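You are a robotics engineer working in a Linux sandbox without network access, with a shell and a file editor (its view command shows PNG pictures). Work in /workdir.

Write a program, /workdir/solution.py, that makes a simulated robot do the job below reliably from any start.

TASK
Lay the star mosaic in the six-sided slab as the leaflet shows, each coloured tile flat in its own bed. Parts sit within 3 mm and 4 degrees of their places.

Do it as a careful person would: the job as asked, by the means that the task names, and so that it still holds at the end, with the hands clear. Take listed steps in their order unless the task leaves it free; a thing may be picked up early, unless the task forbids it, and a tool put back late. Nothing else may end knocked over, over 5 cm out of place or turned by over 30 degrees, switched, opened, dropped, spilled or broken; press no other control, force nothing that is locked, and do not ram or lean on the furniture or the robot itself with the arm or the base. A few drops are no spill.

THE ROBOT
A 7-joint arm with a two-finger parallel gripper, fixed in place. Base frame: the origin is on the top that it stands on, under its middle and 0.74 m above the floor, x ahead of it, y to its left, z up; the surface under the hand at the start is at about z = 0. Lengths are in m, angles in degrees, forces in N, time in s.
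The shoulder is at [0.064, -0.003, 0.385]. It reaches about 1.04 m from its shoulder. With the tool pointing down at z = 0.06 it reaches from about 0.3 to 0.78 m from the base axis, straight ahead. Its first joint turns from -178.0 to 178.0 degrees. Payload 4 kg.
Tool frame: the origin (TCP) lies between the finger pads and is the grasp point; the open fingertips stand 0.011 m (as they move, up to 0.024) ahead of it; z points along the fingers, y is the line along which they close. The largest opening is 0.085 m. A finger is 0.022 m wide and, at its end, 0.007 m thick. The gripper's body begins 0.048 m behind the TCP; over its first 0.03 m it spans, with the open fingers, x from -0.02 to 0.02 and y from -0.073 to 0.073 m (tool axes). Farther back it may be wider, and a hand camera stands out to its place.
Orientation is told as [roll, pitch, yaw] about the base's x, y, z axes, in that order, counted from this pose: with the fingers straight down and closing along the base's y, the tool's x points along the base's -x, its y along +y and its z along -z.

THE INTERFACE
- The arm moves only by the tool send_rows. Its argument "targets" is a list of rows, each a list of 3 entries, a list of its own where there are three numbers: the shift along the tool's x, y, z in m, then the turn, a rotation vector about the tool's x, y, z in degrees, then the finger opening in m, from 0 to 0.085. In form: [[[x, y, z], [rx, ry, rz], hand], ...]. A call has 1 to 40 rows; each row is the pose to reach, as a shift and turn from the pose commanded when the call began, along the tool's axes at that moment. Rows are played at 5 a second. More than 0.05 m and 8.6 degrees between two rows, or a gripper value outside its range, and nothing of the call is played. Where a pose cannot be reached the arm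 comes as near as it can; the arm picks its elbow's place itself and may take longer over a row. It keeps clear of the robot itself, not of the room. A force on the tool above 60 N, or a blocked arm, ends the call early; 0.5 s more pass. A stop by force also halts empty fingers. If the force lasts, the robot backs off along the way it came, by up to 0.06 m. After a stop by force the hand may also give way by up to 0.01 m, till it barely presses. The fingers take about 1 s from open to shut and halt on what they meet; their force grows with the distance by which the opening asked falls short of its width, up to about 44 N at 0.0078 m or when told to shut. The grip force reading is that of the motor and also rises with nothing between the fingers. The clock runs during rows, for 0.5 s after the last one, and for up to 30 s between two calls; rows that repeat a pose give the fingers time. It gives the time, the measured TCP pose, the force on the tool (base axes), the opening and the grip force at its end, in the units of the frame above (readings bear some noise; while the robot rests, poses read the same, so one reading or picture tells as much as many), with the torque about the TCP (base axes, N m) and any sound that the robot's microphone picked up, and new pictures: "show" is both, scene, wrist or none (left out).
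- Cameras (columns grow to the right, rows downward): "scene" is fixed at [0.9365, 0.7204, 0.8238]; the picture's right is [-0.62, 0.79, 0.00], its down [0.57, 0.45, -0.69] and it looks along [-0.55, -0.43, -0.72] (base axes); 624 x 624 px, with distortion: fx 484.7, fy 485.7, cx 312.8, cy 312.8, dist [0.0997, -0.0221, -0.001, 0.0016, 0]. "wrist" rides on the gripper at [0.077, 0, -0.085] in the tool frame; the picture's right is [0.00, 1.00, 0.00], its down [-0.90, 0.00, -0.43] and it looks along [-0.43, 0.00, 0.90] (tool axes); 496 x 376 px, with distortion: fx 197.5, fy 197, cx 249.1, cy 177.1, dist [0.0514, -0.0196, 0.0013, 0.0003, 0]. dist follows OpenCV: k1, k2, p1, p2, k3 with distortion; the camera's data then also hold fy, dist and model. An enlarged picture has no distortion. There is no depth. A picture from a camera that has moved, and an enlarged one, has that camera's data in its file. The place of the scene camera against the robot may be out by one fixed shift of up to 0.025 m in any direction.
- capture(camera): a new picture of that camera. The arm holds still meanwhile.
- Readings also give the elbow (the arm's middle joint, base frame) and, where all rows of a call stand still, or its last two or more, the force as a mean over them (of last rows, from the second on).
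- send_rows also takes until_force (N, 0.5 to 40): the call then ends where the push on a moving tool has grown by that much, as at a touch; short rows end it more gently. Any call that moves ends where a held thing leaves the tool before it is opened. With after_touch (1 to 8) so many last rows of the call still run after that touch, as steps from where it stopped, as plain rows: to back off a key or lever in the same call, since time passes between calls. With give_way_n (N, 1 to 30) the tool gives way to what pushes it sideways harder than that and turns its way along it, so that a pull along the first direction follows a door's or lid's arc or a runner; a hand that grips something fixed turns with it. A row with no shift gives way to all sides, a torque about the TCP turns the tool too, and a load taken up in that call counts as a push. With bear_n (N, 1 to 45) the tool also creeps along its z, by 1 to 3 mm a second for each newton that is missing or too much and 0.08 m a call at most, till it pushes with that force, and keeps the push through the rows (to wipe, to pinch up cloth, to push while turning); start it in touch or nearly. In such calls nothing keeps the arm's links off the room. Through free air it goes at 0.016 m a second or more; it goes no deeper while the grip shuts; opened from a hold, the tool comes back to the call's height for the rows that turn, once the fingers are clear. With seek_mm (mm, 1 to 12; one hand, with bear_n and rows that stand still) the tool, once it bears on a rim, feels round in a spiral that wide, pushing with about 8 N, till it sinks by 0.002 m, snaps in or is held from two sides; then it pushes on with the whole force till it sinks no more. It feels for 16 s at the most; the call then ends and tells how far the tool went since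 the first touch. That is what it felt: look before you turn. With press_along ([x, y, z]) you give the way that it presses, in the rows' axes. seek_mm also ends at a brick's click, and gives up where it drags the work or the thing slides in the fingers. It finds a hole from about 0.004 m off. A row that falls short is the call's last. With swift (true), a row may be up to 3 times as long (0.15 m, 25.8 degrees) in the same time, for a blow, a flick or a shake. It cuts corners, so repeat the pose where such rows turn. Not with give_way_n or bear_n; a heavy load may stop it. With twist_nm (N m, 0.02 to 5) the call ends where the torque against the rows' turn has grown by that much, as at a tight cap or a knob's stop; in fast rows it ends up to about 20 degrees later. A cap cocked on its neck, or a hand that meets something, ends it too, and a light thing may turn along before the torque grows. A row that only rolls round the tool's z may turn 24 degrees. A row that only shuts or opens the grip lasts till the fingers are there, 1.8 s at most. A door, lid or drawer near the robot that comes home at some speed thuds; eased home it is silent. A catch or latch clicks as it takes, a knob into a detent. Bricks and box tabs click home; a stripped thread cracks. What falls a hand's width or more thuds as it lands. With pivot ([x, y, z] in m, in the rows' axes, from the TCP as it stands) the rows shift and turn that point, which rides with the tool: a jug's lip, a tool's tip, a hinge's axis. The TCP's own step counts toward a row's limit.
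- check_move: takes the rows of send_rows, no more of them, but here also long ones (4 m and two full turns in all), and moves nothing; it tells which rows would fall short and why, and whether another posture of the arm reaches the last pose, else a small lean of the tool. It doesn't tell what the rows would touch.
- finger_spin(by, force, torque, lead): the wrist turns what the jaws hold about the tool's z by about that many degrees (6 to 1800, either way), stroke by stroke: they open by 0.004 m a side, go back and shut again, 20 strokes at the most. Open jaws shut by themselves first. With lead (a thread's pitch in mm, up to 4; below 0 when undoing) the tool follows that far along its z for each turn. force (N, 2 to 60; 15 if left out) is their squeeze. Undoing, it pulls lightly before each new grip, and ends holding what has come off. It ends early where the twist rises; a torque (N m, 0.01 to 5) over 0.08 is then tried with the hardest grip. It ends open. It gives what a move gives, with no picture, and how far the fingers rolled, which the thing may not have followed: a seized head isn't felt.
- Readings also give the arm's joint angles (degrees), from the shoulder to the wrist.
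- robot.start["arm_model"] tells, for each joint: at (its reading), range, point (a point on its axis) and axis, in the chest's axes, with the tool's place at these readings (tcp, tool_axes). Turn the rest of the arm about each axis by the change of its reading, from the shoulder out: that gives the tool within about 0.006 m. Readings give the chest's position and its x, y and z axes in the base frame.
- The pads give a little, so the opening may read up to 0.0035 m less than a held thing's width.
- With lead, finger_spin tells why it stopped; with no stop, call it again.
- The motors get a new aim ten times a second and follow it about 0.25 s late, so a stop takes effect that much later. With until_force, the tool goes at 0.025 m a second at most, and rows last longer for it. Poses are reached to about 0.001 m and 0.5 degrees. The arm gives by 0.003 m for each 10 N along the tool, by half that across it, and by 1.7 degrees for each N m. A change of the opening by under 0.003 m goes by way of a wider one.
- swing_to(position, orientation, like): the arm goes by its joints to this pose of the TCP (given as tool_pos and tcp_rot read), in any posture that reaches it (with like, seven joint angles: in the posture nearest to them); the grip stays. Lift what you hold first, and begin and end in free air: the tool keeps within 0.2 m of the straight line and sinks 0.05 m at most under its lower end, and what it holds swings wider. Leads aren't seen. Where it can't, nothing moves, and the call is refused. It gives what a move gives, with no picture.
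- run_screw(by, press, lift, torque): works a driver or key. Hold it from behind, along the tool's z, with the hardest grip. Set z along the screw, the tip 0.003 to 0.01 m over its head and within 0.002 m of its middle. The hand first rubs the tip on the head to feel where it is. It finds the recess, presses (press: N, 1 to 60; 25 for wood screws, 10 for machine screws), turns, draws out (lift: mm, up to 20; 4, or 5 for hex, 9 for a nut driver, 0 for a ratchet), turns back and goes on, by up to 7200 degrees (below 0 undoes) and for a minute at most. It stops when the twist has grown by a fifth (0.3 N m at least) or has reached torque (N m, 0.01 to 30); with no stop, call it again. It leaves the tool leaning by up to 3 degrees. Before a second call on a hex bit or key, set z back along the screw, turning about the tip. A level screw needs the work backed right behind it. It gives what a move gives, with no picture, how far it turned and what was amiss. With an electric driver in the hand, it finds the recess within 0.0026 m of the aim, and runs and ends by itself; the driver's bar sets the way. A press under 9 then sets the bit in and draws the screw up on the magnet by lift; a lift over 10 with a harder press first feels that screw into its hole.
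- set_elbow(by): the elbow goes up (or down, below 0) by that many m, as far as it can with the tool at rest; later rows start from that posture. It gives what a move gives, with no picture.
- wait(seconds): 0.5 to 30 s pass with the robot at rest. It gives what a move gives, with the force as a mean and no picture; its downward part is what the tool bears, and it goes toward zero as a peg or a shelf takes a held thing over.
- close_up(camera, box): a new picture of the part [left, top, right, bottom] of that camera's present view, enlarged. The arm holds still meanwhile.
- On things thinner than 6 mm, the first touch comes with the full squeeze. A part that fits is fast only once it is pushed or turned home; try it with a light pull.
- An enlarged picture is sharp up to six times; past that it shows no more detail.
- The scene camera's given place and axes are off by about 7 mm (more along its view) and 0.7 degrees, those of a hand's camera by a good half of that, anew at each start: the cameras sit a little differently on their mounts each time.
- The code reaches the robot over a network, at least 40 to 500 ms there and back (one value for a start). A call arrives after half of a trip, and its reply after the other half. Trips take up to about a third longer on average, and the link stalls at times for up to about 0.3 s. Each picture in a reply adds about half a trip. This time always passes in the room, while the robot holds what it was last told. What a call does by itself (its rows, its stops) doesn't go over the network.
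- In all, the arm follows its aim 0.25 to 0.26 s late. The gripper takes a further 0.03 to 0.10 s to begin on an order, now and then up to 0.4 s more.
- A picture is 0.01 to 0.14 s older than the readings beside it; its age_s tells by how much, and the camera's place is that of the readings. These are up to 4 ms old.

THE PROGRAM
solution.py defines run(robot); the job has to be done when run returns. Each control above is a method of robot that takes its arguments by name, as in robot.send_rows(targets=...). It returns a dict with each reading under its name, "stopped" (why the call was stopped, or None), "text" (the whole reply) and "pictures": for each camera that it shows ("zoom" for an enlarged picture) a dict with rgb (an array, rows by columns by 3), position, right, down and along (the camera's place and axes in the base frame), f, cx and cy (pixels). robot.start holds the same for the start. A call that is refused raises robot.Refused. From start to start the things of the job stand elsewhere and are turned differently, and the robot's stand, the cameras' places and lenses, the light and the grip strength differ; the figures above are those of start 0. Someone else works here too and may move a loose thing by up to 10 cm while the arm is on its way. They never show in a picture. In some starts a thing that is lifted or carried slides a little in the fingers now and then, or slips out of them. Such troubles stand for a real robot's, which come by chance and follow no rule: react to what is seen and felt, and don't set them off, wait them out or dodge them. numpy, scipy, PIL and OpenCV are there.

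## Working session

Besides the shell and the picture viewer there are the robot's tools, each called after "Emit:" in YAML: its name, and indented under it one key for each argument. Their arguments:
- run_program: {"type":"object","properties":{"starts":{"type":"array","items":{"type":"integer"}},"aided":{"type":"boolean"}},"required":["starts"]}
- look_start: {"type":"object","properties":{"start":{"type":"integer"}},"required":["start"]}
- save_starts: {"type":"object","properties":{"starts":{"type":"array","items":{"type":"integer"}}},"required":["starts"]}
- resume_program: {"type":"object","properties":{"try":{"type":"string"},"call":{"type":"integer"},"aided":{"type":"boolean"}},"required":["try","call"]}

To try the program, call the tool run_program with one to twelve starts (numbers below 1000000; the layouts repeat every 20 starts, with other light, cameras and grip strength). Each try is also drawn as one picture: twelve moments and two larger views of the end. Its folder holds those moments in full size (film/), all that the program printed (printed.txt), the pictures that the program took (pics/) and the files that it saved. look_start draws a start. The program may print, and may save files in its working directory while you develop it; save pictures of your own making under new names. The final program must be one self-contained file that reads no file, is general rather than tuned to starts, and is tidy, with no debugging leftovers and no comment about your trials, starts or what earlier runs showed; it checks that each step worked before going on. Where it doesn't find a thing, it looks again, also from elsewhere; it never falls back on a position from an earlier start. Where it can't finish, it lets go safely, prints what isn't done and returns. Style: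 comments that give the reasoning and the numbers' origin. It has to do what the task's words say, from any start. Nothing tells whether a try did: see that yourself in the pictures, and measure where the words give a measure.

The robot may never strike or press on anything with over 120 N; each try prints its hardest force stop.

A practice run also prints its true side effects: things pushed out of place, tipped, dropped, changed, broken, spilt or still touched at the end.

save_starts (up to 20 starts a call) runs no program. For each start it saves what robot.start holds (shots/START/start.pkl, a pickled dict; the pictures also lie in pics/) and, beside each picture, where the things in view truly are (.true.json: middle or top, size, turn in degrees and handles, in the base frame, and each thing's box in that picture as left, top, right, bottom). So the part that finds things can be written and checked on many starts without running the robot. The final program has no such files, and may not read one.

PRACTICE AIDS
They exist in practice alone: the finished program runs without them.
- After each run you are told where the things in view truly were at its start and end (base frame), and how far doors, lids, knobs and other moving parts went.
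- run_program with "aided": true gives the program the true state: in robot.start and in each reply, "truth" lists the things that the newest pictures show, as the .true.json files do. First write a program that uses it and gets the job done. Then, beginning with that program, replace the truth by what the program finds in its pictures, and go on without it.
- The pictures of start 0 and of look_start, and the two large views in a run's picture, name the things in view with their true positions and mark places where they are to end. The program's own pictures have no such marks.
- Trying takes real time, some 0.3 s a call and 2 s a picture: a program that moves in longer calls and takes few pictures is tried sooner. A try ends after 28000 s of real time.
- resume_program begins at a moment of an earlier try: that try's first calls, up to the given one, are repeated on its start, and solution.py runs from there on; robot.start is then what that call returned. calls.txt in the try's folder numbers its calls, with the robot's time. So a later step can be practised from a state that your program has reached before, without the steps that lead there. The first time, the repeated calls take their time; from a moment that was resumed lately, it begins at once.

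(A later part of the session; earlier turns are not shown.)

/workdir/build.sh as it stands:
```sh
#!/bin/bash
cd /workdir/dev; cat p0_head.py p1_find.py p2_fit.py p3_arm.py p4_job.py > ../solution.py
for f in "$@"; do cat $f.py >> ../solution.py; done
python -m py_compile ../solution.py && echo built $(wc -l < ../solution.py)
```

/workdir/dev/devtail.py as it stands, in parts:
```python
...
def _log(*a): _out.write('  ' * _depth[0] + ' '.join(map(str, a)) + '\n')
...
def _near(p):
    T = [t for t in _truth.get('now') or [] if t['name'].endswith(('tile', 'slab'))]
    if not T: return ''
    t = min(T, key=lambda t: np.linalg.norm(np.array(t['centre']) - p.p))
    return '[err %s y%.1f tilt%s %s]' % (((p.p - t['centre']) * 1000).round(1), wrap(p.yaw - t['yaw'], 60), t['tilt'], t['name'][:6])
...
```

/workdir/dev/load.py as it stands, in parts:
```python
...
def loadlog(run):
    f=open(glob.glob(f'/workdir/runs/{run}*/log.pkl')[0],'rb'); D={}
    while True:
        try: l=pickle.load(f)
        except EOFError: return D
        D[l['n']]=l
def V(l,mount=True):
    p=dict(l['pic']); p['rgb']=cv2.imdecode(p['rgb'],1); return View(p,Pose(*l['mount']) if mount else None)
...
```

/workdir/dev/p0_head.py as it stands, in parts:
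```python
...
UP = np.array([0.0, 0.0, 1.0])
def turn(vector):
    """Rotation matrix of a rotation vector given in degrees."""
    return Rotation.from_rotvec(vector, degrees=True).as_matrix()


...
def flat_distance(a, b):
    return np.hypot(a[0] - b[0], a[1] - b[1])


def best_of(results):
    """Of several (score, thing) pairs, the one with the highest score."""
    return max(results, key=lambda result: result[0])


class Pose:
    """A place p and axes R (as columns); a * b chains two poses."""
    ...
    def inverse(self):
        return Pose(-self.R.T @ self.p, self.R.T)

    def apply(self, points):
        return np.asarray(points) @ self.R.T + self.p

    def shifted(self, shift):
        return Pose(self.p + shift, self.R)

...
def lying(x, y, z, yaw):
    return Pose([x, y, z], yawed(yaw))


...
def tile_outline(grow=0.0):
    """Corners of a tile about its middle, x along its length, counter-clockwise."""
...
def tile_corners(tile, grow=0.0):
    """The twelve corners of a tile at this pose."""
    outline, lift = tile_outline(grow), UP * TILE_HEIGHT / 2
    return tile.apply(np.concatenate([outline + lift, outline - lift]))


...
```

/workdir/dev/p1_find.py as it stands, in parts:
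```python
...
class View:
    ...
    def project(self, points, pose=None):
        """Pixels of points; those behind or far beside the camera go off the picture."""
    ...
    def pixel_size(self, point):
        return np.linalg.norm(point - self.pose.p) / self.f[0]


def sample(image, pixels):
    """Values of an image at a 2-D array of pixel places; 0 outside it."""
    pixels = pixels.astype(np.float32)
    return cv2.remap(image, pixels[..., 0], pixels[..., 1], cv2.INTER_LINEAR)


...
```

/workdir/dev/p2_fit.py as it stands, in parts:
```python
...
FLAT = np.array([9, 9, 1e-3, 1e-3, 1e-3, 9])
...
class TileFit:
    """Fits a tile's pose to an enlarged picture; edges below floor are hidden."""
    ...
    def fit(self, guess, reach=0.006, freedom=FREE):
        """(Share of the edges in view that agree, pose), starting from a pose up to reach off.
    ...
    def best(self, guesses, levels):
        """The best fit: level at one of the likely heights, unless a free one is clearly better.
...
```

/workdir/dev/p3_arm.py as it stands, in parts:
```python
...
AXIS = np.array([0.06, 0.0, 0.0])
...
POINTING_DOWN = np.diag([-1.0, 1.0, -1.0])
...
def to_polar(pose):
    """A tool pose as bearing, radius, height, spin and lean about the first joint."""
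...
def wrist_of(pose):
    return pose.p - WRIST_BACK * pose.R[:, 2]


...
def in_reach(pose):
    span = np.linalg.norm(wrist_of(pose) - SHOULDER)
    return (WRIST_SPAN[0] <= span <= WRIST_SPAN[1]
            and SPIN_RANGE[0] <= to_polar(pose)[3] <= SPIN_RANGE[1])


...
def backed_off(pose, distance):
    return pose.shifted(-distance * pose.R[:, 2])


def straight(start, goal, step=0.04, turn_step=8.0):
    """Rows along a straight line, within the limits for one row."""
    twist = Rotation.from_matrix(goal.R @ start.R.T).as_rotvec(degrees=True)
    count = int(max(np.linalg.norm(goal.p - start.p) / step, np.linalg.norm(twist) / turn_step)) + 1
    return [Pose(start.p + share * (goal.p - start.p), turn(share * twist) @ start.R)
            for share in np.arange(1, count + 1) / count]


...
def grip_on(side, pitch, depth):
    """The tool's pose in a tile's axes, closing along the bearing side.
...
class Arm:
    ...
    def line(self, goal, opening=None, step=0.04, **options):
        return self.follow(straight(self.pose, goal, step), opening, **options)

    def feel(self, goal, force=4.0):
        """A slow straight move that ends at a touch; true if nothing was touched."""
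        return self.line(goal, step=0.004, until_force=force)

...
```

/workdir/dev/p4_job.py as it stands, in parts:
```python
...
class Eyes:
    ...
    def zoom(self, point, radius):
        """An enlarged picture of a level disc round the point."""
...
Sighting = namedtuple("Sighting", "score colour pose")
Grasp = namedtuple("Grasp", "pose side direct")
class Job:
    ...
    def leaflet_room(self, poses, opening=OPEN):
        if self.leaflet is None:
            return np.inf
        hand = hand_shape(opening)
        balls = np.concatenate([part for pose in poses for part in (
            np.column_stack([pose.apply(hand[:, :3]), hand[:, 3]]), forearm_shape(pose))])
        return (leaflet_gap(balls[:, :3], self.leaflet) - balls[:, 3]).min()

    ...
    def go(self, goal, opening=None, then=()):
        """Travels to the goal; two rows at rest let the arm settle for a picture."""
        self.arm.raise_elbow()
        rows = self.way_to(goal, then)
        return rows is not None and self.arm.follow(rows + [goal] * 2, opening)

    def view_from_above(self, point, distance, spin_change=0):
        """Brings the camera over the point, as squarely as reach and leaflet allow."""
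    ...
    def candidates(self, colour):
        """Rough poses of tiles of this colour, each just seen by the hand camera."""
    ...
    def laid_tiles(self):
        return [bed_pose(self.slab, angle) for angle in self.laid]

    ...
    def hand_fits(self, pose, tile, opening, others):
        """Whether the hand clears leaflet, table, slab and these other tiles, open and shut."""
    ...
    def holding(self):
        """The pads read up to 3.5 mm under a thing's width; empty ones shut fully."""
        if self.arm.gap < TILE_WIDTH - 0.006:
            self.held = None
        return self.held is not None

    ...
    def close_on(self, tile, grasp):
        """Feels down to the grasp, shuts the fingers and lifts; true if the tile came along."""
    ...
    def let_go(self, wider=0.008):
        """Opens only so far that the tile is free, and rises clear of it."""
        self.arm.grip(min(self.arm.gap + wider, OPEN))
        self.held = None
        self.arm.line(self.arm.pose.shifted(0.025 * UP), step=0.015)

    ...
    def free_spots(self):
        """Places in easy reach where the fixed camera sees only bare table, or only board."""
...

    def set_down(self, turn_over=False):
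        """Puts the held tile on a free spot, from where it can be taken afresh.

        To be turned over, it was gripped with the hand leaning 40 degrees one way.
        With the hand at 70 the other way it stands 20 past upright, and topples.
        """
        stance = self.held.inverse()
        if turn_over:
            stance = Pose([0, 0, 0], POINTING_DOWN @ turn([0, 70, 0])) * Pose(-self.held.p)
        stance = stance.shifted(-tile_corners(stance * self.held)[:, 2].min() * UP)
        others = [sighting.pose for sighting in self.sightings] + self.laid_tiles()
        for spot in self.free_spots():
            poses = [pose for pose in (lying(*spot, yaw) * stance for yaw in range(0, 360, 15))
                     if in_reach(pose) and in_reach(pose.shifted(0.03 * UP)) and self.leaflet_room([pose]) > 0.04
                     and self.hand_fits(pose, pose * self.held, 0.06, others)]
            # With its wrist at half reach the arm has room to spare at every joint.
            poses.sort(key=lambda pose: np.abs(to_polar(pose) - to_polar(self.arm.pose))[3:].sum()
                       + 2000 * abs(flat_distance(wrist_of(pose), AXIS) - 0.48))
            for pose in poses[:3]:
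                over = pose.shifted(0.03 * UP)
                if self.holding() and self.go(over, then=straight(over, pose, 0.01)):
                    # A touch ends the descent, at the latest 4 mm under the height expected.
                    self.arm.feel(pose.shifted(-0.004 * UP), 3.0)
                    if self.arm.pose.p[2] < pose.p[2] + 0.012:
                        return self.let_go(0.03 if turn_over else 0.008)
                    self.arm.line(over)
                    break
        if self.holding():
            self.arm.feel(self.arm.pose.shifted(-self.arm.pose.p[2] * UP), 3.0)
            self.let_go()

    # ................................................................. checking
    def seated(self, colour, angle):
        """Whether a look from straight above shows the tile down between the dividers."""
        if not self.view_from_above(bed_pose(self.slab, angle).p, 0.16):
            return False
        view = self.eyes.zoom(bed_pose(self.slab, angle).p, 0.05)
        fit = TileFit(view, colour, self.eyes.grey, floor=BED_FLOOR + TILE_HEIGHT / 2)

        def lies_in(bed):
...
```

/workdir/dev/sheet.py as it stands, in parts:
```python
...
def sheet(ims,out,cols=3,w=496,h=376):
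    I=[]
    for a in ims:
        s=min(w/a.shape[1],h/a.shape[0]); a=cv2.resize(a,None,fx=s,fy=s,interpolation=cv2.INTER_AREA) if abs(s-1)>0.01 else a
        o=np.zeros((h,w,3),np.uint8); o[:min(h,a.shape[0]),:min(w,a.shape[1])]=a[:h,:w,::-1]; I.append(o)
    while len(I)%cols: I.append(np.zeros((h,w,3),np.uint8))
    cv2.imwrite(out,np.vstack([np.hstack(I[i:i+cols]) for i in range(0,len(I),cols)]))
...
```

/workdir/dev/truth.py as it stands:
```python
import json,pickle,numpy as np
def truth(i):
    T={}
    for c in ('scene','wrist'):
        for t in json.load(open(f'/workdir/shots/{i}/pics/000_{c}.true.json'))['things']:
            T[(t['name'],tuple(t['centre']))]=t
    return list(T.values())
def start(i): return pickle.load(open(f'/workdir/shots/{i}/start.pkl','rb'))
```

```bash
cd /workdir && cat > /tmp/a.py <<'E'
exec(open('/workdir/dev/load.py').read())
import matplotlib
E
python /tmp/a.py 2>&1 | tail -1
cat > dev/t_face.py <<'E'
exec(open('/workdir/dev/load.py').read())
items=[('009_start3',[10,17,22,28,36,41,49]),('009_start7',[10]),('009_start12',[10,17,25])]
strips=[]
for run,ns in items:
    D=loadlog(run)
    for n in ns:
        l=D[n]; v=V(l)
        T=[t for t in l['truth'] if t['name'].endswith('tile')]
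        t=min(T,key=lambda t:np.linalg.norm(v.project(np.array(t['centre']))-[v.rgb.shape[1]/2,v.rgb.shape[0]/2]))
        col=t['name'].split()[0]; best=(0,None)
        for k in range(3):
            f=TileFit(v,col,l['grey']); best=best_of([best,f.fit(lying(*t['centre'],t['yaw']+60*k),freedom=FLAT)])
        q,tile=best; print(run,n,col,t['tilt'],round(q,2),v.pixel_size(tile.p)*1000)
        o=tile_outline(); row=[]
        for a,b in ((1,2),(2,3),(4,5),(5,0)):
            A,B=o[a],o[b]; d=(B-A)/np.linalg.norm(B-A); inw=np.cross(UP,d)
            pts=A+np.linspace(0.12,0.88,100)[:,None,None]*(B-A)+np.arange(-0.002,0.006,0.0001)[None,:,None]*inw+UP*0.0065
            im=sample(v.rgb,v.project(tile.apply(pts))); im[:4,20]=255; im[:4,42]=255; row.append(im); row.append(np.zeros((100,4,3)))
        strips.append(np.hstack(row))
strips+= [strips[0]*0]*(-len(strips)%3)
im=np.vstack([np.hstack(strips[i:i+3]) for i in range(0,len(strips),3)])
cv2.imwrite('/workdir/view/a.png',cv2.resize(im,None,fx=1.5,fy=1.5)[...,::-1].astype(np.uint8))
E
python dev/t_face.py
```

```text
ModuleNotFoundError: No module named 'matplotlib'
009_start3 10 white 0 1.0 0.30172773263668234
009_start3 17 teal 0 1.0 0.29704623550972414
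009_start3 22 yellow 0 0.97 0.2800754336632759
009_start3 28 yellow 180 0.92 0.29141927796701106
009_start3 36 red 0 0.93 0.2983555003786844
009_start3 41 red 180 0.97 0.28557127817548356
009_start3 49 blue 0 1.0 0.2836365515930412
009_start7 10 white 0 1.0 0.3082035038312937
009_start12 10 white 0 0.95 0.28865405025756247
009_start12 17 white 0 0.97 0.2764253857827117
009_start12 25 teal 0 0.97 0.29750843057662807
```

View /workdir/view/a.png

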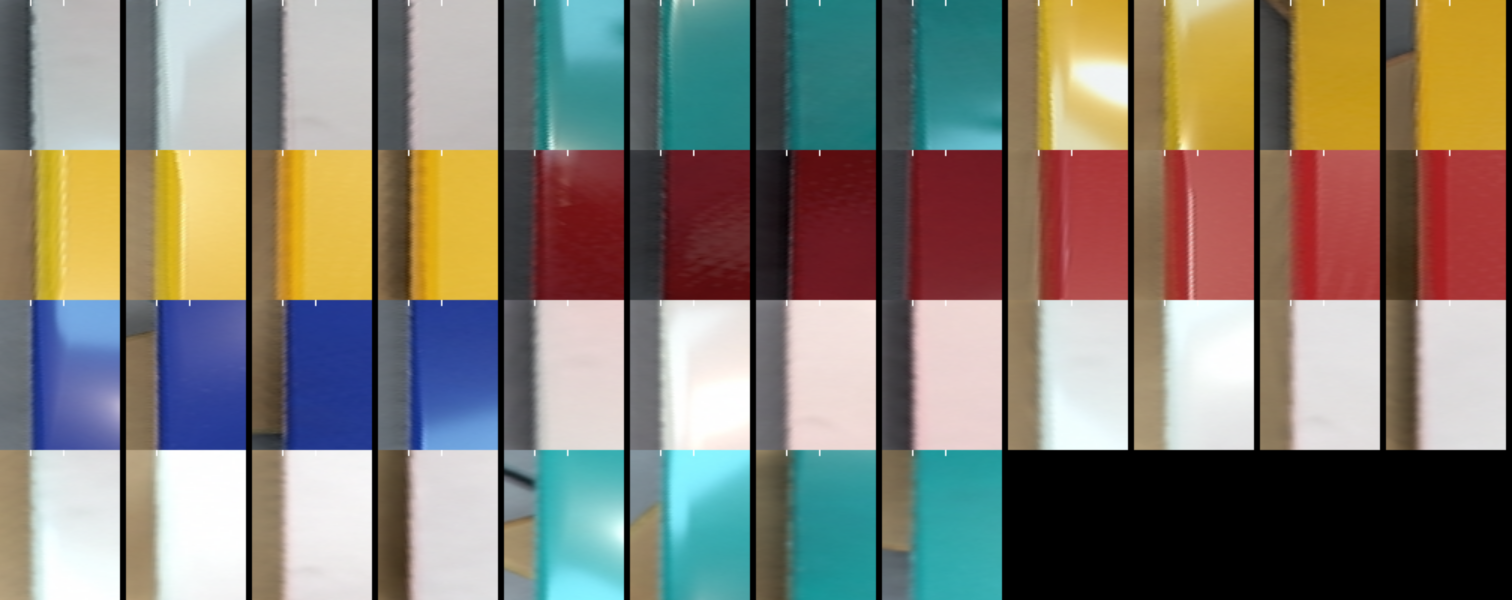

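```bash
cd /workdir && python - <<'E'
import re
p='dev/p4_job.py'; s=open(p).read()
old=s[s.index("    def set_down(self, turn_over=False):"):s.index("    # ................................................................. checking")]
new='''    def set_down(self, turn_over=False):
        """Puts the held tile on a free spot, from where it can be taken afresh.

        To be turned over, it was gripped with the hand leaning 45 degrees one way.
        With the hand at 65 the other way it stands 20 past upright, and topples.
        """
        held = self.held
        stance = held.inverse()
        if turn_over:
            stance = Pose([0, 0, 0], POINTING_DOWN @ turn([0, 65, 0])) * Pose(-held.p)
        stance = stance.shifted(-tile_corners(stance * held)[:, 2].min() * UP)
        others = [sighting.pose for sighting in self.sightings] + self.laid_tiles()
        for spot in self.free_spots():
            poses = [pose for pose in (lying(*spot, yaw) * stance for yaw in range(0, 360, 15))
                     if in_reach(pose) and in_reach(pose.shifted(0.03 * UP)) and self.leaflet_room([pose]) > 0.04
                     and self.hand_fits(pose, pose * held, 0.06, others)]
            # With its wrist at half reach the arm has room to spare at every joint.
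            poses.sort(key=lambda pose: np.abs(to_polar(pose) - to_polar(self.arm.pose))[3:].sum()
                       + 2000 * abs(flat_distance(wrist_of(pose), AXIS) - 0.48))
            for pose in poses[:3]:
                over = pose.shifted(0.03 * UP)
                if self.holding() and self.go(over, then=straight(over, pose, 0.01)):
                    # A touch ends the descent, at the latest 4 mm under the height expected.
                    self.arm.feel(pose.shifted(-0.004 * UP), 3.0)
                    if self.arm.pose.p[2] < pose.p[2] + 0.012:
                        return self.let_go(0.03 if turn_over else 0.008)
                    self.arm.line(over)
                    break
        if self.holding():
            self.arm.feel(self.arm.pose.shifted(-self.arm.pose.p[2] * UP), 3.0)
            self.let_go()

'''
s=s.replace(old,new); open(p,'w').write(s)
E
cat > dev/x_flip.py <<'E'


def _work(self):
    rs = np.random.RandomState(int(abs(self.slab.p[0]) * 1e6))
    for colour in ['white'] + list(rs.permutation(['teal', 'yellow', 'red', 'blue'])[:2]):
        colour = str(colour)
        self.sightings = [s._replace(score=s.score - 3 * abs(flat_distance(s.pose.p, AXIS) - 0.42)) for s in self.sightings]
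        gen = self.candidates(colour); up = True
        for k in range(2):
            tile = next(gen, None)
            if tile is None: break
            T = [t for t in _truth['now'] if t['name'] == colour + ' tile']
            up = not T or min(T, key=lambda t: flat_distance(t['centre'], tile.p))['tilt'] < 90
            _log('#### %s %d' % (colour, k))
            if self.view_from_above(tile.p, 0.16): self.eyes.zoom(tile.p, 0.045); _log('TOP', colour, _npic[0], _near(tile))
            for pitch, n in ((0, 1), (-45, 2)):
                opts = [tile * lying(0, 0, 0, f) * grip_on(s, pitch, 0.011) for s in (60, 120) for f in (0, 180)]
                opts = [g for g in opts if in_reach(g) and self.hand_fits(g, tile, 0.056, [s.pose for s in self.sightings])]
                opts.sort(key=lambda g: abs(to_polar(g)[3] - self.arm.spin)); g = None
                for o in opts:
                    if n and self.go(backed_off(o, 0.03), 0.056, straight(backed_off(o, 0.03), o)):
                        g = o; n -= 1
                        fit = TileFit(self.eyes.zoom(tile.p, 0.045), colour, self.eyes.grey, face_up=up)
                        _log('NEAR' if pitch == 0 else 'SIDE', colour, _npic[0])
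                        if pitch == 0: q, tile = fit.best([tile], (0.007, 0.015))
            if g is None: _log('no grasp'); break
            if not self.close_on(tile, Grasp(g, 60, False)): break
            self.eyes.zoom((self.arm.pose * self.held).p, 0.04); _log('HELD', colour, _npic[0])
            self.set_down(True)
            self.sightings.append(Sighting(3.0, colour, lying(*self.arm.pose.p[:2], 0.009, 0)))
        tile = next(gen, None); _log('END', tile and _near(tile))
        if tile: self.sightings.append(Sighting(0.1, colour, tile))
Job.work = _work
E
./build.sh devtail x_flip
```

```text
built 1597
```

Emit:
run_program:
  starts: [100,102,104,105,109,110,113,114]
  aided: true

```text
start 100: the program ran to its end; ended at 207 s after 175 calls; force stops 0; side effects: none; picture: runs/010_start100/film.png
truly, at the start (base frame, m): six-sided slab middle [0.335, 0.2, 0.009], turned 90.0 degrees; yellow tile middle [0.399, -0.306, 0.007], turned -1.0 degrees; red tile middle [0.526, 0.168, 0.007], turned 15.0 degrees; yellow tile middle [0.275, 0.517, 0.015], turned 91.0 degrees; red tile middle [0.169, 0.002, 0.007], turned 116.0 degrees; yellow tile middle [0.406, -0.012, 0.015], turned -156.0 degrees; red tile middle [0.505, 0.534, 0.007], turned 67.0 degrees; blue tile middle [0.555, -0.005, 0.007], turned -114.0 degrees; teal tile middle [0.622, 0.246, 0.007], turned -88.0 degrees; white tile middle [0.343, -0.172, 0.015], turned -89.0 degrees; blue tile middle [0.305, 0.651, 0.013], turned 46.0 degrees; teal tile middle [0.147, -0.125, 0.007], turned -120.0 degrees; white tile middle [0.427, 0.431, 0.015], turned 33.0 degrees; mosaic leaflet middle [0.106, 0.528, 0.133], turned 89.0 degrees; second tile board middle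 [0.348, 0.499, 0.004], turned 91.0 degrees
truly, at the end (base frame, m): six-sided slab middle [0.335, 0.2, 0.009], turned 90.0 degrees; yellow tile middle [0.492, -0.273, 0.007], turned 51.0 degrees; red tile middle [0.526, 0.168, 0.007], turned 15.0 degrees; yellow tile middle [0.275, 0.517, 0.015], turned 91.0 degrees; red tile middle [0.169, 0.002, 0.007], turned 116.0 degrees; yellow tile middle [0.406, -0.012, 0.015], turned -156.0 degrees; red tile middle [0.505, 0.534, 0.007], turned 67.0 degrees; blue tile middle [0.633, 0.093, 0.007], turned -161.0 degrees; teal tile middle [0.622, 0.246, 0.007], turned -88.0 degrees; white tile middle [0.402, -0.164, 0.015], turned -82.0 degrees; blue tile middle [0.305, 0.651, 0.013], turned 46.0 degrees; teal tile middle [0.147, -0.125, 0.007], turned -120.0 degrees; white tile middle [0.427, 0.431, 0.015], turned 33.0 degrees; first tile board middle [0.355, -0.095, 0.004], turned 90.0 degrees
Not laid: yellow, yellow, yellow, red, red, red, blue, blue, teal, teal, white, white
sim time 207 real 211 cpu 23 pictures 37

start 102: the program ran to its end; ended at 256 s after 156 calls; force stops 0; side effects: none; picture: runs/010_start102/film.png
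truly, at the start (base frame, m): six-sided slab middle [0.335, 0.2, 0.009], turned 90.0 degrees; yellow tile middle [0.53, -0.19, 0.007], turned 33.0 degrees; red tile middle [0.447, 0.488, 0.014], turned 33.0 degrees; yellow tile middle [0.591, 0.264, 0.007], turned -142.0 degrees; red tile middle [0.457, -0.009, 0.007], turned -108.0 degrees; yellow tile middle [0.336, 0.029, 0.015], turned 19.0 degrees; red tile middle [0.308, 0.384, 0.015], turned 27.0 degrees; blue tile middle [0.241, -0.256, 0.007], turned -76.0 degrees; teal tile middle [0.322, 0.611, 0.015], turned -139.0 degrees; white tile middle [0.515, 0.132, 0.007], turned 46.0 degrees; blue tile middle [0.329, 0.513, 0.015], turned 10.0 degrees; teal tile middle [0.147, 0.024, 0.007], turned -88.0 degrees; white tile middle [0.55, 0.511, 0.007], turned 149.0 degrees
truly, at the end (base frame, m): six-sided slab middle [0.335, 0.2, 0.009], turned 90.0 degrees; yellow tile middle [0.522, -0.113, 0.019], turned -41.0 degrees; red tile middle [0.447, 0.488, 0.014], turned 33.0 degrees; yellow tile middle [0.591, 0.264, 0.007], turned -142.0 degrees; red tile middle [0.457, -0.009, 0.007], turned -108.0 degrees; yellow tile middle [0.336, 0.029, 0.015], turned 19.0 degrees; red tile middle [0.308, 0.384, 0.015], turned 27.0 degrees; blue tile middle [0.241, -0.256, 0.007], turned -76.0 degrees; teal tile middle [0.322, 0.611, 0.015], turned -139.0 degrees; white tile middle [0.594, 0.047, 0.007], turned 17.0 degrees; blue tile middle [0.329, 0.513, 0.015], turned 10.0 degrees; teal tile middle [0.147, 0.024, 0.007], turned -88.0 degrees; white tile middle [0.55, 0.511, 0.007], turned 149.0 degrees; first tile board middle [0.329, -0.123, 0.004], turned 111.0 degrees
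Not laid: yellow, yellow, yellow, red, red, red, blue, blue, teal, teal, white, white
sim time 256 real 207 cpu 21 pictures 39

start 104: the program ran to its end; ended at 256 s after 168 calls; force stops 0; side effects: none; picture: runs/010_start104/film.png
truly, at the start (base frame, m): six-sided slab middle [0.315, 0.205, 0.009], turned 90.0 degrees; yellow tile middle [0.429, -0.001, 0.015], turned 17.0 degrees; red tile middle [0.628, 0.31, 0.007], turned -9.0 degrees; yellow tile middle [0.379, 0.37, 0.015], turned -172.0 degrees; yellow tile middle [0.61, 0.011, 0.007], turned 74.0 degrees; red tile middle [0.537, 0.469, 0.007], turned -22.0 degrees; blue tile middle [0.247, -0.294, 0.007], turned 102.0 degrees; teal tile middle [0.395, 0.454, 0.015], turned 170.0 degrees; white tile middle [0.345, -0.155, 0.015], turned -180.0 degrees; blue tile middle [0.317, 0.649, 0.012], turned 154.0 degrees; teal tile middle [0.145, 0.091, 0.007], turned 160.0 degrees; white tile middle [0.518, 0.148, 0.007], turned 71.0 degrees; first tile board middle [0.355, -0.095, 0.004], turned 90.0 degrees
truly, at the end (base frame, m): six-sided slab middle [0.315, 0.205, 0.009], turned 90.0 degrees; yellow tile middle [0.429, -0.001, 0.015], turned 17.0 degrees; red tile middle [0.628, 0.31, 0.007], turned -9.0 degrees; yellow tile middle [0.379, 0.37, 0.015], turned -172.0 degrees; red tile middle [0.148, -0.326, 0.019], turned 59.0 degrees; yellow tile middle [0.61, 0.011, 0.007], turned 74.0 degrees; red tile middle [0.537, 0.469, 0.007], turned -22.0 degrees; blue tile middle [0.247, -0.294, 0.007], turned 102.0 degrees; teal tile middle [0.336, 0.497, 0.015], turned 82.0 degrees; white tile middle [0.345, -0.155, 0.015], turned -180.0 degrees; blue tile middle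 [0.317, 0.649, 0.012], turned 154.0 degrees; teal tile middle [0.145, 0.091, 0.007], turned 160.0 degrees; white tile middle [0.52, -0.062, 0.007], turned 34.0 degrees; first tile board middle [0.355, -0.095, 0.004], turned 90.0 degrees; second tile board middle [0.355, 0.495, 0.004], turned 90.0 degrees
Not laid: yellow, yellow, yellow, red, red, red, blue, blue, teal, teal, white, white
sim time 256 real 228 cpu 21 pictures 44

start 105: the program ran to its end; ended at 232 s after 130 calls; force stops 0; side effects: none; picture: runs/010_start105/film.png
truly, at the start (base frame, m): six-sided slab middle [0.42, 0.111, 0.009], turned -169.0 degrees; yellow tile middle [0.454, -0.287, 0.015], turned 14.0 degrees; red tile middle [0.538, 0.532, 0.007], turned -91.0 degrees; yellow tile middle [0.294, 0.364, 0.015], turned 119.0 degrees; red tile middle [0.296, -0.159, 0.015], turned 176.0 degrees; yellow tile middle [0.371, -0.4, 0.007], turned 122.0 degrees; red tile middle [0.401, 0.495, 0.015], turned -86.0 degrees; blue tile middle [0.348, -0.283, 0.015], turned 26.0 degrees; teal tile middle [0.419, 0.291, 0.015], turned -135.0 degrees; white tile middle [0.358, -0.065, 0.015], turned 38.0 degrees; blue tile middle [0.322, 0.517, 0.015], turned 16.0 degrees; teal tile middle [0.15, -0.196, 0.007], turned -130.0 degrees; white tile middle [0.425, 0.376, 0.015], turned -2.0 degrees; second tile board middle [0.355, 0.395, 0.004], turned 90.0 degrees; mosaic leaflet middle [0.105, 0.439, 0.133], turned 96.0 degrees
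truly, at the end (base frame, m): six-sided slab middle [0.42, 0.111, 0.009], turned -169.0 degrees; yellow tile middle [0.454, -0.287, 0.015], turned 14.0 degrees; red tile middle [0.538, 0.532, 0.007], turned -91.0 degrees; yellow tile middle [0.294, 0.364, 0.015], turned 119.0 degrees; red tile middle [0.296, -0.159, 0.015], turned 176.0 degrees; yellow tile middle [0.371, -0.4, 0.007], turned 122.0 degrees; red tile middle [0.401, 0.495, 0.015], turned -86.0 degrees; blue tile middle [0.32, -0.293, 0.015], turned -95.0 degrees; teal tile middle [0.419, 0.291, 0.015], turned -135.0 degrees; white tile middle [0.358, -0.065, 0.015], turned 38.0 degrees; blue tile middle [0.322, 0.517, 0.015], turned 16.0 degrees; teal tile middle [0.15, -0.196, 0.007], turned -130.0 degrees; white tile middle [0.517, 0.367, 0.007], turned -132.0 degrees; mosaic leaflet middle [0.105, 0.439, 0.133], turned 96.0 degrees; second tile board middle [0.355, 0.395, 0.004], turned 90.0 degrees
Not laid: yellow, yellow, yellow, red, red, red, blue, blue, teal, teal, white, white
sim time 231 real 199 cpu 21 pictures 35

start 109: the program ran to its end; ended at 240 s after 170 calls; force stops 0; side effects: none; picture: runs/010_start109/film.png
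truly, at the start (base frame, m): six-sided slab middle [0.306, 0.241, 0.009], turned 94.0 degrees; yellow tile middle [0.507, 0.122, 0.007], turned 103.0 degrees; red tile middle [0.297, 0.747, 0.007], turned -7.0 degrees; yellow tile middle [0.431, 0.564, 0.015], turned -167.0 degrees; red tile middle [0.41, -0.264, 0.007], turned 131.0 degrees; yellow tile middle [0.471, 0.239, 0.007], turned -51.0 degrees; red tile middle [0.384, 0.428, 0.015], turned 65.0 degrees; blue tile middle [0.199, -0.179, 0.007], turned -86.0 degrees; teal tile middle [0.283, 0.445, 0.015], turned 90.0 degrees; white tile middle [0.566, -0.038, 0.007], turned -34.0 degrees; blue tile middle [0.481, 0.753, 0.007], turned -74.0 degrees; teal tile middle [0.409, -0.065, 0.015], turned -16.0 degrees; white tile middle [0.613, 0.32, 0.007], turned 47.0 degrees; mosaic leaflet middle [0.117, 0.614, 0.133], turned 90.0 degrees; second tile board middle [0.355, 0.545, 0.004], turned 90.0 degrees
truly, at the end (base frame, m): six-sided slab middle [0.306, 0.241, 0.009], turned 94.0 degrees; yellow tile middle [0.631, -0.051, 0.007], turned 101.0 degrees; red tile middle [0.297, 0.747, 0.007], turned -7.0 degrees; yellow tile middle [0.431, 0.564, 0.015], turned -167.0 degrees; red tile middle [0.41, -0.264, 0.007], turned 131.0 degrees; yellow tile middle [0.471, 0.239, 0.007], turned -51.0 degrees; red tile middle [0.384, 0.428, 0.015], turned 65.0 degrees; blue tile middle [0.199, -0.179, 0.007], turned -86.0 degrees; teal tile middle [0.283, 0.445, 0.015], turned 90.0 degrees; white tile middle [0.562, 0.007, 0.007], turned -48.0 degrees; blue tile middle [0.481, 0.753, 0.007], turned -74.0 degrees; teal tile middle [0.384, 0.031, 0.015], turned -2.0 degrees; white tile middle [0.613, 0.32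, 0.007], turned 47.0 degrees; first tile board middle [0.355, -0.045, 0.004], turned 90.0 degrees
Not laid: yellow, yellow, yellow, red, red, red, blue, blue, teal, teal, white, white
sim time 240 real 204 cpu 20 pictures 43

start 110: the program ran to its end; ended at 39 s after 20 calls; force stops 0; side effects: none; picture: runs/010_start110/film.png
truly, at the start (base frame, m): six-sided slab middle [0.448, 0.08, 0.009], turned 180.0 degrees; yellow tile middle [0.563, -0.322, 0.007], turned 104.0 degrees; red tile middle [0.301, 0.338, 0.015], turned 158.0 degrees; yellow tile middle [0.296, 0.484, 0.015], turned 171.0 degrees; red tile middle [0.263, 0.048, 0.007], turned 123.0 degrees; yellow tile middle [0.159, -0.004, 0.007], turned 100.0 degrees; red tile middle [0.477, 0.597, 0.007], turned 105.0 degrees; blue tile middle [0.175, -0.261, 0.007], turned -62.0 degrees; teal tile middle [0.401, 0.295, 0.015], turned -81.0 degrees; white tile middle [0.568, -0.162, 0.007], turned 30.0 degrees; blue tile middle [0.5, 0.415, 0.007], turned 8.0 degrees; teal tile middle [0.388, -0.203, 0.015], turned -6.0 degrees; white tile middle [0.371, 0.594, 0.007], turned 157.0 degrees; second tile board middle [0.355, 0.395, 0.004], turned 90.0 degrees; mosaic leaflet middle [0.129, 0.441, 0.133], turned 95.0 degrees
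truly, at the end (base frame, m): six-sided slab middle [0.448, 0.08, 0.009], turned 180.0 degrees; yellow tile middle [0.563, -0.322, 0.007], turned 104.0 degrees; red tile middle [0.301, 0.338, 0.015], turned 158.0 degrees; yellow tile middle [0.296, 0.484, 0.015], turned 171.0 degrees; red tile middle [0.263, 0.048, 0.007], turned 123.0 degrees; yellow tile middle [0.159, -0.004, 0.007], turned 100.0 degrees; red tile middle [0.477, 0.597, 0.007], turned 105.0 degrees; blue tile middle [0.175, -0.261, 0.007], turned -62.0 degrees; teal tile middle [0.401, 0.295, 0.015], turned -81.0 degrees; white tile middle [0.568, -0.162, 0.007], turned 30.0 degrees; blue tile middle [0.5, 0.415, 0.007], turned 8.0 degrees; teal tile middle [0.388, -0.203, 0.015], turned -6.0 degrees; white tile middle [0.371, 0.594, 0.007], turned 157.0 degrees; first tile board middle [0.355, -0.195, 0.004], turned 90.0 degrees
The slab or the leaflet was not found.
Not laid: yellow, yellow, yellow, red, red, red, blue, blue, teal, teal, white, white
sim time 39 real 58 cpu 14 pictures 8

start 113: the program ran to its end; ended at 213 s after 164 calls; force stops 0; side effects: none; picture: runs/010_start113/film.png
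truly, at the start (base frame, m): six-sided slab middle [0.335, 0.2, 0.009], turned 90.0 degrees; yellow tile middle [0.594, -0.004, 0.007], turned -21.0 degrees; red tile middle [0.347, 0.396, 0.015], turned -177.0 degrees; yellow tile middle [0.309, 0.495, 0.015], turned -81.0 degrees; red tile middle [0.491, 0.095, 0.007], turned -99.0 degrees; yellow tile middle [0.477, -0.083, 0.007], turned 72.0 degrees; red tile middle [0.397, 0.535, 0.015], turned 114.0 degrees; blue tile middle [0.249, -0.262, 0.007], turned 4.0 degrees; teal tile middle [0.548, 0.369, 0.007], turned 56.0 degrees; white tile middle [0.276, -0.138, 0.015], turned 36.0 degrees; blue tile middle [0.309, 0.595, 0.015], turned -90.0 degrees; teal tile middle [0.26, -0.016, 0.015], turned 37.0 degrees; white tile middle [0.345, 0.708, 0.007], turned -133.0 degrees; second tile board middle [0.355, 0.495, 0.004], turned 90.0 degrees
truly, at the end (base frame, m): six-sided slab middle [0.335, 0.2, 0.009], turned 90.0 degrees; yellow tile middle [0.594, -0.004, 0.007], turned -21.0 degrees; red tile middle [0.347, 0.396, 0.015], turned -177.0 degrees; yellow tile middle [0.309, 0.495, 0.015], turned -81.0 degrees; red tile middle [0.491, 0.095, 0.007], turned -99.0 degrees; yellow tile middle [0.539, -0.184, 0.007], turned 86.0 degrees; red tile middle [0.397, 0.535, 0.015], turned 114.0 degrees; blue tile middle [0.269, -0.272, 0.007], turned 11.0 degrees; teal tile middle [0.548, 0.369, 0.007], turned 56.0 degrees; white tile middle [0.324, -0.314, 0.019], turned 124.0 degrees; blue tile middle [0.309, 0.595, 0.015], turned -90.0 degrees; teal tile middle [0.26, -0.016, 0.015], turned 37.0 degrees; white tile middle [0.345, 0.708, 0.007], turned -133.0 degrees; mosaic leaflet middle [0.104, 0.572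, 0.133], turned 105.0 degrees; second tile board middle [0.355, 0.495, 0.004], turned 90.0 degrees
Not laid: yellow, yellow, yellow, red, red, red, blue, blue, teal, teal, white, white
sim time 213 real 185 cpu 20 pictures 42

start 114: the program ran to its end; ended at 326 s after 187 calls; force stops 0; side effects: none; picture: runs/010_start114/film.png
truly, at the start (base frame, m): six-sided slab middle [0.307, 0.199, 0.009], turned 178.0 degrees; yellow tile middle [0.258, -0.25, 0.013], turned 39.0 degrees; red tile middle [0.319, 0.445, 0.015], turned -92.0 degrees; yellow tile middle [0.399, 0.701, 0.007], turned 150.0 degrees; red tile middle [0.321, -0.148, 0.015], turned 22.0 degrees; yellow tile middle [0.338, 0.001, 0.015], turned 171.0 degrees; red tile middle [0.528, 0.302, 0.007], turned 132.0 degrees; blue tile middle [0.502, -0.285, 0.007], turned 112.0 degrees; teal tile middle [0.539, 0.533, 0.007], turned -134.0 degrees; white tile middle [0.432, -0.041, 0.015], turned -84.0 degrees; blue tile middle [0.288, 0.549, 0.015], turned -172.0 degrees; teal tile middle [0.198, -0.058, 0.007], turned 132.0 degrees; white tile middle [0.38, 0.529, 0.015], turned -22.0 degrees; mosaic leaflet middle [0.105, 0.568, 0.133], turned 87.0 degrees; second tile board middle [0.355, 0.495, 0.004], turned 90.0 degrees
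truly, at the end (base frame, m): six-sided slab middle [0.307, 0.199, 0.009], turned 178.0 degrees; yellow tile middle [0.258, -0.25, 0.013], turned 39.0 degrees; red tile middle [0.319, 0.445, 0.015], turned -92.0 degrees; yellow tile middle [0.399, 0.701, 0.007], turned 150.0 degrees; red tile middle [0.314, -0.333, 0.007], turned -112.0 degrees; yellow tile middle [0.338, 0.001, 0.015], turned 171.0 degrees; red tile middle [0.528, 0.302, 0.007], turned 132.0 degrees; blue tile middle [0.504, -0.155, 0.007], turned -161.0 degrees; teal tile middle [0.539, 0.533, 0.007], turned -134.0 degrees; white tile middle [0.564, -0.016, 0.007], turned 101.0 degrees; blue tile middle [0.288, 0.549, 0.015], turned -172.0 degrees; teal tile middle [0.198, -0.058, 0.007], turned 132.0 degrees; white tile middle [0.38, 0.529, 0.015], turned -22.0 degrees; second tile board middle [0.355, 0.495, 0.004], turned 90.0 degrees; mosaic leaflet middle [0.105, 0.568, 0.133], turned 87.0 degrees
Not laid: yellow, yellow, yellow, red, red, red, blue, blue, teal, teal, white, white
sim time 326 real 251 cpu 21 pictures 48
```

```bash
cd /workdir; cat runs/010_start110/out.txt | cut -c1-200; for s in 100 102 104 105 109 113 114; do echo == $s; grep -E "^TOP|^END|left the|no grasp|^= -> False|HELD" runs/010_start$s/out.txt | sed -E 's/\[err \[[^]]*\] y[-0-9.]* //' | cut -c1-60 | tr '\n' ';'; echo; done
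```

```text
survey @0
  go -> True [-50.0, 0.36, 0.33, -150.0, 0.0, 0.0] j[-37, 12, 16, 108, -4, 61, 34] sunk0.00
  find_leaflet -> (0.341,<510.0 -482.0 0.0 y-160.0 t0.0>) 
  find_slab -> (0.976,<461.0 71.0 0.0 y0.0 t0.0>) 
  find_leaflet -> (0.343,<510.0 -482.0 0.0 y-160.0 t0.0>) 
  find_slab -> (1.084,<449.0 71.0 0.0 y0.0 t0.0>) 
  go -> True [55.0, 0.36, 0.33, -150.0, 0.0, 0.0] j[30, 15, -30, 107, 9, 60, 21] sunk0.01
  find_leaflet -> (0.369,<-218.0 38.0 0.0 y92.0 t0.0>) 
  find_slab -> (1.082,<449.0 71.0 0.0 y0.0 t0.0>) 
  go -> True [-95.0, 0.36, 0.33, -150.0, 0.0, 0.0] j[-66, 13, 37, 109, -9, 61, 41] sunk0.00
  find_leaflet -> (0.340,<510.0 -482.0 0.0 y-160.0 t0.0>) 
  find_slab -> (1.075,<449.0 71.0 0.0 y0.0 t0.0>) 
  go -> True [0.0, 0.36, 0.33, -150.0, 0.0, 0.0] j[-5, 12, -6, 108, 2, 60, 29] sunk0.00
  find_leaflet -> (0.340,<494.0 -466.0 0.0 y-160.0 t0.0>) 
  find_slab -> (1.045,<449.0 71.0 0.0 y0.0 t0.0>) 
= -> False 
go -> True [-0.47, 0.4, 0.33, -149.83, 0.0, 0.0] j[-4, 18, -6, 101, 2, 62, 28] sunk0.00
== 100
TOP white 10 tilt0 white ];no grasp;END tilt0 white ];TOP blue 14 tilt0 blue t];HELD blue 18;TOP blue 21 tilt180 blue t];HELD blue 24;END tilt0 blue t];TOP yellow 28 tilt0 yellow];HELD yellow 32;TOP yellow 35 tilt180 yellow];no grasp;END tilt0 yellow];
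== 102
TOP white 10 tilt0 white ];HELD white 13;TOP white 16 tilt180 white ];HELD white 20;END tilt0 white ];TOP teal 24 tilt0 teal t];no grasp;END tilt0 teal t];TOP yellow 28 tilt0 yellow];HELD yellow 32;TOP yellow 35 tilt90 yellow];= -> False ;END tilt0 yellow];
== 104
TOP white 10 tilt0 white ];HELD white 14;TOP white 17 tilt180 white ];HELD white 21;END tilt0 white ];TOP red 25 tilt7 red ti];HELD red 27;TOP red 30 tilt90 red ti];= -> False ;END tilt0 red ti];TOP teal 36 tilt0 teal t];HELD teal 39;TOP teal 42 tilt180 teal t];no grasp;END tilt0 teal t];
== 105
TOP white 10 tilt0 white ];HELD white 13;TOP white 16 tilt180 white ];no grasp;END tilt0 white ];TOP yellow 20 tilt0 yellow];no grasp;END tilt0 yellow];TOP blue 24 tilt0 blue t];HELD blue 28;TOP blue 31 tilt180 blue t];= -> False ;END tilt0 blue t];
== 109
TOP white 10 tilt0 white ];HELD white 13;TOP white 16 tilt180 white ];HELD white 20;END tilt0 white ];TOP teal 24 tilt0 teal t];= -> False ;END tilt0 teal t];TOP yellow 29 tilt0 yellow];HELD yellow 33;TOP yellow 37 tilt180 yellow];HELD yellow 41;END tilt0 yellow];
== 113
TOP white 10 tilt0 white ];HELD white 14;TOP white 17 tilt90 white ];= -> False ;END tilt0 white ];TOP yellow 23 tilt0 yellow];HELD yellow 27;TOP yellow 30 tilt180 yellow];HELD yellow 34;END tilt0 yellow];TOP blue 38 tilt0 blue t];= -> False ;END tilt0 blue t];
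== 114
TOP white 10 tilt0 white ];HELD white 14;TOP white 17 tilt180 white ];HELD white 21;END tilt0 white ];TOP blue 25 tilt0 blue t];HELD blue 29;TOP blue 32 tilt180 blue t];HELD blue 36;END tilt0 blue t];TOP red 40 tilt0 red ti];HELD red 43;TOP red 46 tilt180 red ti];no grasp;END tilt0 red ti];
```

```bash
cd /workdir && cat > /tmp/a.py <<'E'
exec(open('/workdir/dev/load.py').read())
D=loadlog('010_start110'); v=V(D[1],False); im=v.rgb.astype(np.uint8).copy()
t=[t for t in D[1]['truth'] if 'leaflet' in t['name']]; print(t)
sheet([im,V(loadlog('010_start100')[1],False).rgb.astype(np.uint8)],'/workdir/view/a.png',2,750,750)
E
python /tmp/a.py
```

```text
[]
```

View /workdir/view/a.png

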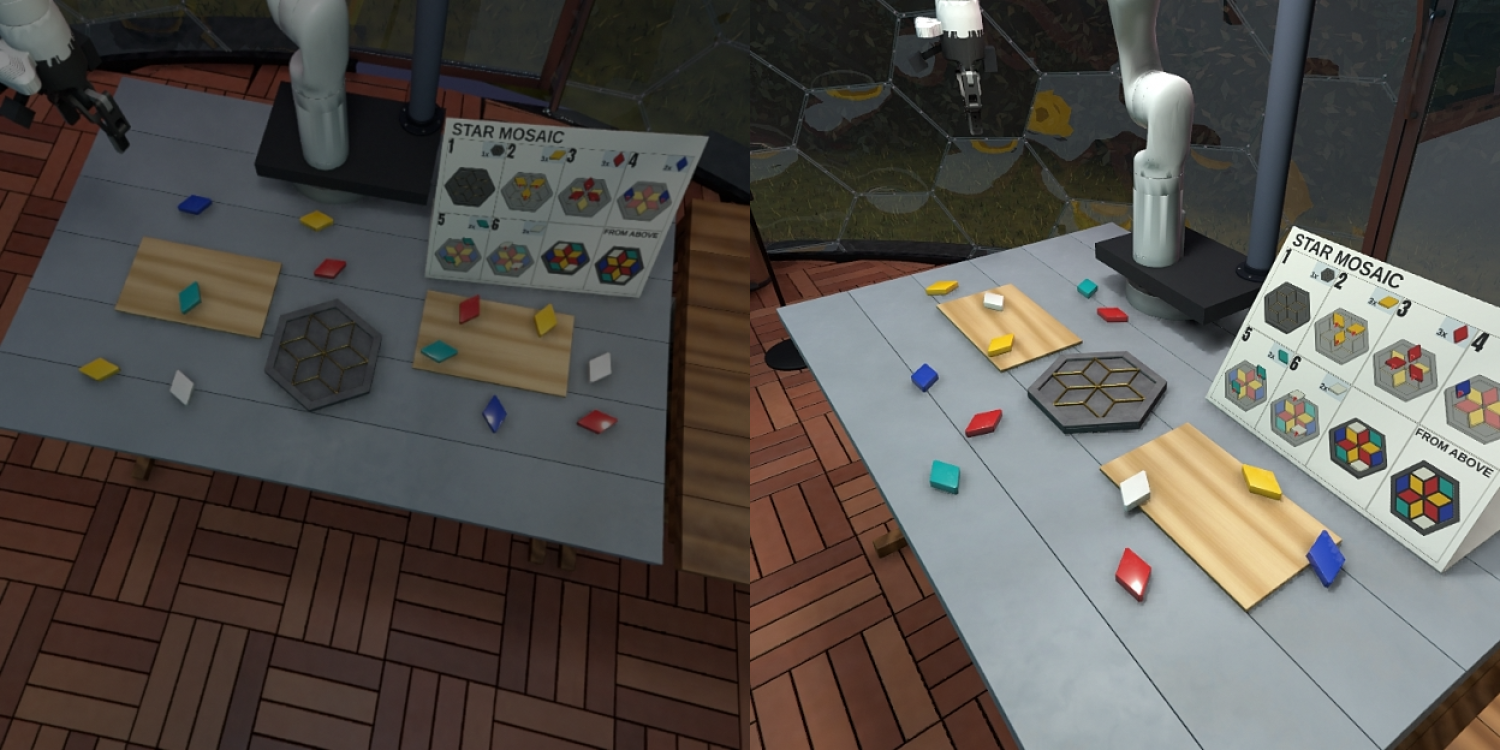

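```bash
cd /workdir && ls shots | tr '\n' ' '; cat dev/truth.py; cat dev/t_find.py | head -40
```

```text
0 1 10 11 12 13 14 15 16 17 18 19 2 3 4 5 6 7 8 9 import json,pickle,numpy as np
def truth(i):
    T={}
    for c in ('scene','wrist'):
        for t in json.load(open(f'/workdir/shots/{i}/pics/000_{c}.true.json'))['things']:
            T[(t['name'],tuple(t['centre']))]=t
    return list(T.values())
def start(i): return pickle.load(open(f'/workdir/shots/{i}/start.pkl','rb'))
import sys,time; sys.path.insert(0,'dev')
from truth import *
exec(open('dev/p0_head.py').read()); exec(open('dev/p1_find.py').read())
for i in range(20):
    s=start(i); T=truth(i)
    for cam in sys.argv[1:]:
        v=View(s['pictures'][cam]); t0=time.time(); g=table_colour(v)
        F=find_tiles(v,g); t1=time.time(); sc,sl=find_slab(v,g); t2=time.time()
        ts=[t for t in T if 'slab' in t['name']][0]
        vis=[t for t in json.load(open(f'shots/{i}/pics/000_{cam}.true.json'))['things'] if t['name'].endswith('tile') and 'box' in t]
        tl=[t for t in T if t['name'].endswith('tile')]
        fp=[];E=[];S=[];Y=[]
        for f in F:
            m=[t for t in tl if t['name'].startswith(f[1]) and flat_distance(t['centre'],f[2].p)<0.05]
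            if m and f[3]: E.append(f[2].p[:2]-m[0]['centre'][:2]); S.append(f[0]); Y.append(abs(wrap(f[2].yaw-m[0]['yaw'],180)))
            elif f[3] or m: fp.append((f[1],round(f[0],2),f[2].p[:2].round(2).tolist(),bool(f[3])))
        o=f"{i} {cam} {len(E)}/{len(vis)} minscore {min(S+[1]):.2f} off {(np.mean(E,0)*1000).round()} sp {(np.abs(E-np.mean(E,0)).max()*1000).round()} yaw {max(Y):.0f} FP {fp} slab {sc:.2f} {((sl.p-ts['centre'])[:2]*1000).round()} {wrap(sl.yaw-ts['yaw'],60):.0f}"
        if cam=='scene':
            lc,lp=find_leaflet(v); t3=time.time()
            o+=f" leaf {lc:.2f} {lp.p[:2].round(3)} {lp.yaw:.0f}"
            for t in T:
                if 'leaf' in t['name']: o+=f" err {((lp.p-(t['centre']-0.0965*yawed(t['yaw'])[:,1]))[:2]*1000).round()} {lp.yaw-t['yaw']:.0f}"
        print(o)
print(t1-t0,t2-t1,t3-t2)
```

Emit:
save_starts:
  starts: [200,201,202,203,204,205,206,207,208,209,210,211,212,213,214,215,216,217,218,219]

```text
shots/200: start.pkl, pics/000_scene.true.json, pics/000_wrist.true.json
shots/201: start.pkl, pics/000_scene.true.json, pics/000_wrist.true.json
shots/202: start.pkl, pics/000_scene.true.json, pics/000_wrist.true.json
shots/203: start.pkl, pics/000_scene.true.json, pics/000_wrist.true.json
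shots/204: start.pkl, pics/000_scene.true.json, pics/000_wrist.true.json
shots/205: start.pkl, pics/000_scene.true.json, pics/000_wrist.true.json
shots/206: start.pkl, pics/000_scene.true.json, pics/000_wrist.true.json
shots/207: start.pkl, pics/000_scene.true.json, pics/000_wrist.true.json
shots/208: start.pkl, pics/000_scene.true.json, pics/000_wrist.true.json
shots/209: start.pkl, pics/000_scene.true.json, pics/000_wrist.true.json
shots/210: start.pkl, pics/000_scene.true.json, pics/000_wrist.true.json
shots/211: start.pkl, pics/000_scene.true.json, pics/000_wrist.true.json
shots/212: start.pkl, pics/000_scene.true.json, pics/000_wrist.true.json
shots/213: start.pkl, pics/000_scene.true.json, pics/000_wrist.true.json
shots/214: start.pkl, pics/000_scene.true.json, pics/000_wrist.true.json
shots/215: start.pkl, pics/000_scene.true.json, pics/000_wrist.true.json
shots/216: start.pkl, pics/000_scene.true.json, pics/000_wrist.true.json
shots/217: start.pkl, pics/000_scene.true.json, pics/000_wrist.true.json
shots/218: start.pkl, pics/000_scene.true.json, pics/000_wrist.true.json
shots/219: start.pkl, pics/000_scene.true.json, pics/000_wrist.true.json
```

Emit:
save_starts:
  starts: [220,221,222,223,224,225,226,227,228,229,230,231,232,233,234,235,236,237,238,110]

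```text
shots/220: start.pkl, pics/000_scene.true.json, pics/000_wrist.true.json
shots/221: start.pkl, pics/000_scene.true.json, pics/000_wrist.true.json
shots/222: start.pkl, pics/000_scene.true.json, pics/000_wrist.true.json
shots/223: start.pkl, pics/000_scene.true.json, pics/000_wrist.true.json
shots/224: start.pkl, pics/000_scene.true.json, pics/000_wrist.true.json
shots/225: start.pkl, pics/000_scene.true.json, pics/000_wrist.true.json
shots/226: start.pkl, pics/000_scene.true.json, pics/000_wrist.true.json
shots/227: start.pkl, pics/000_scene.true.json, pics/000_wrist.true.json
shots/228: start.pkl, pics/000_scene.true.json, pics/000_wrist.true.json
shots/229: start.pkl, pics/000_scene.true.json, pics/000_wrist.true.json
shots/230: start.pkl, pics/000_scene.true.json, pics/000_wrist.true.json
shots/231: start.pkl, pics/000_scene.true.json, pics/000_wrist.true.json
shots/232: start.pkl, pics/000_scene.true.json, pics/000_wrist.true.json
shots/233: start.pkl, pics/000_scene.true.json, pics/000_wrist.true.json
shots/234: start.pkl, pics/000_scene.true.json, pics/000_wrist.true.json
shots/235: start.pkl, pics/000_scene.true.json, pics/000_wrist.true.json
shots/236: start.pkl, pics/000_scene.true.json, pics/000_wrist.true.json
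shots/237: start.pkl, pics/000_scene.true.json, pics/000_wrist.true.json
shots/238: start.pkl, pics/000_scene.true.json, pics/000_wrist.true.json
shots/110: start.pkl, pics/000_scene.true.json, pics/000_wrist.true.json
```

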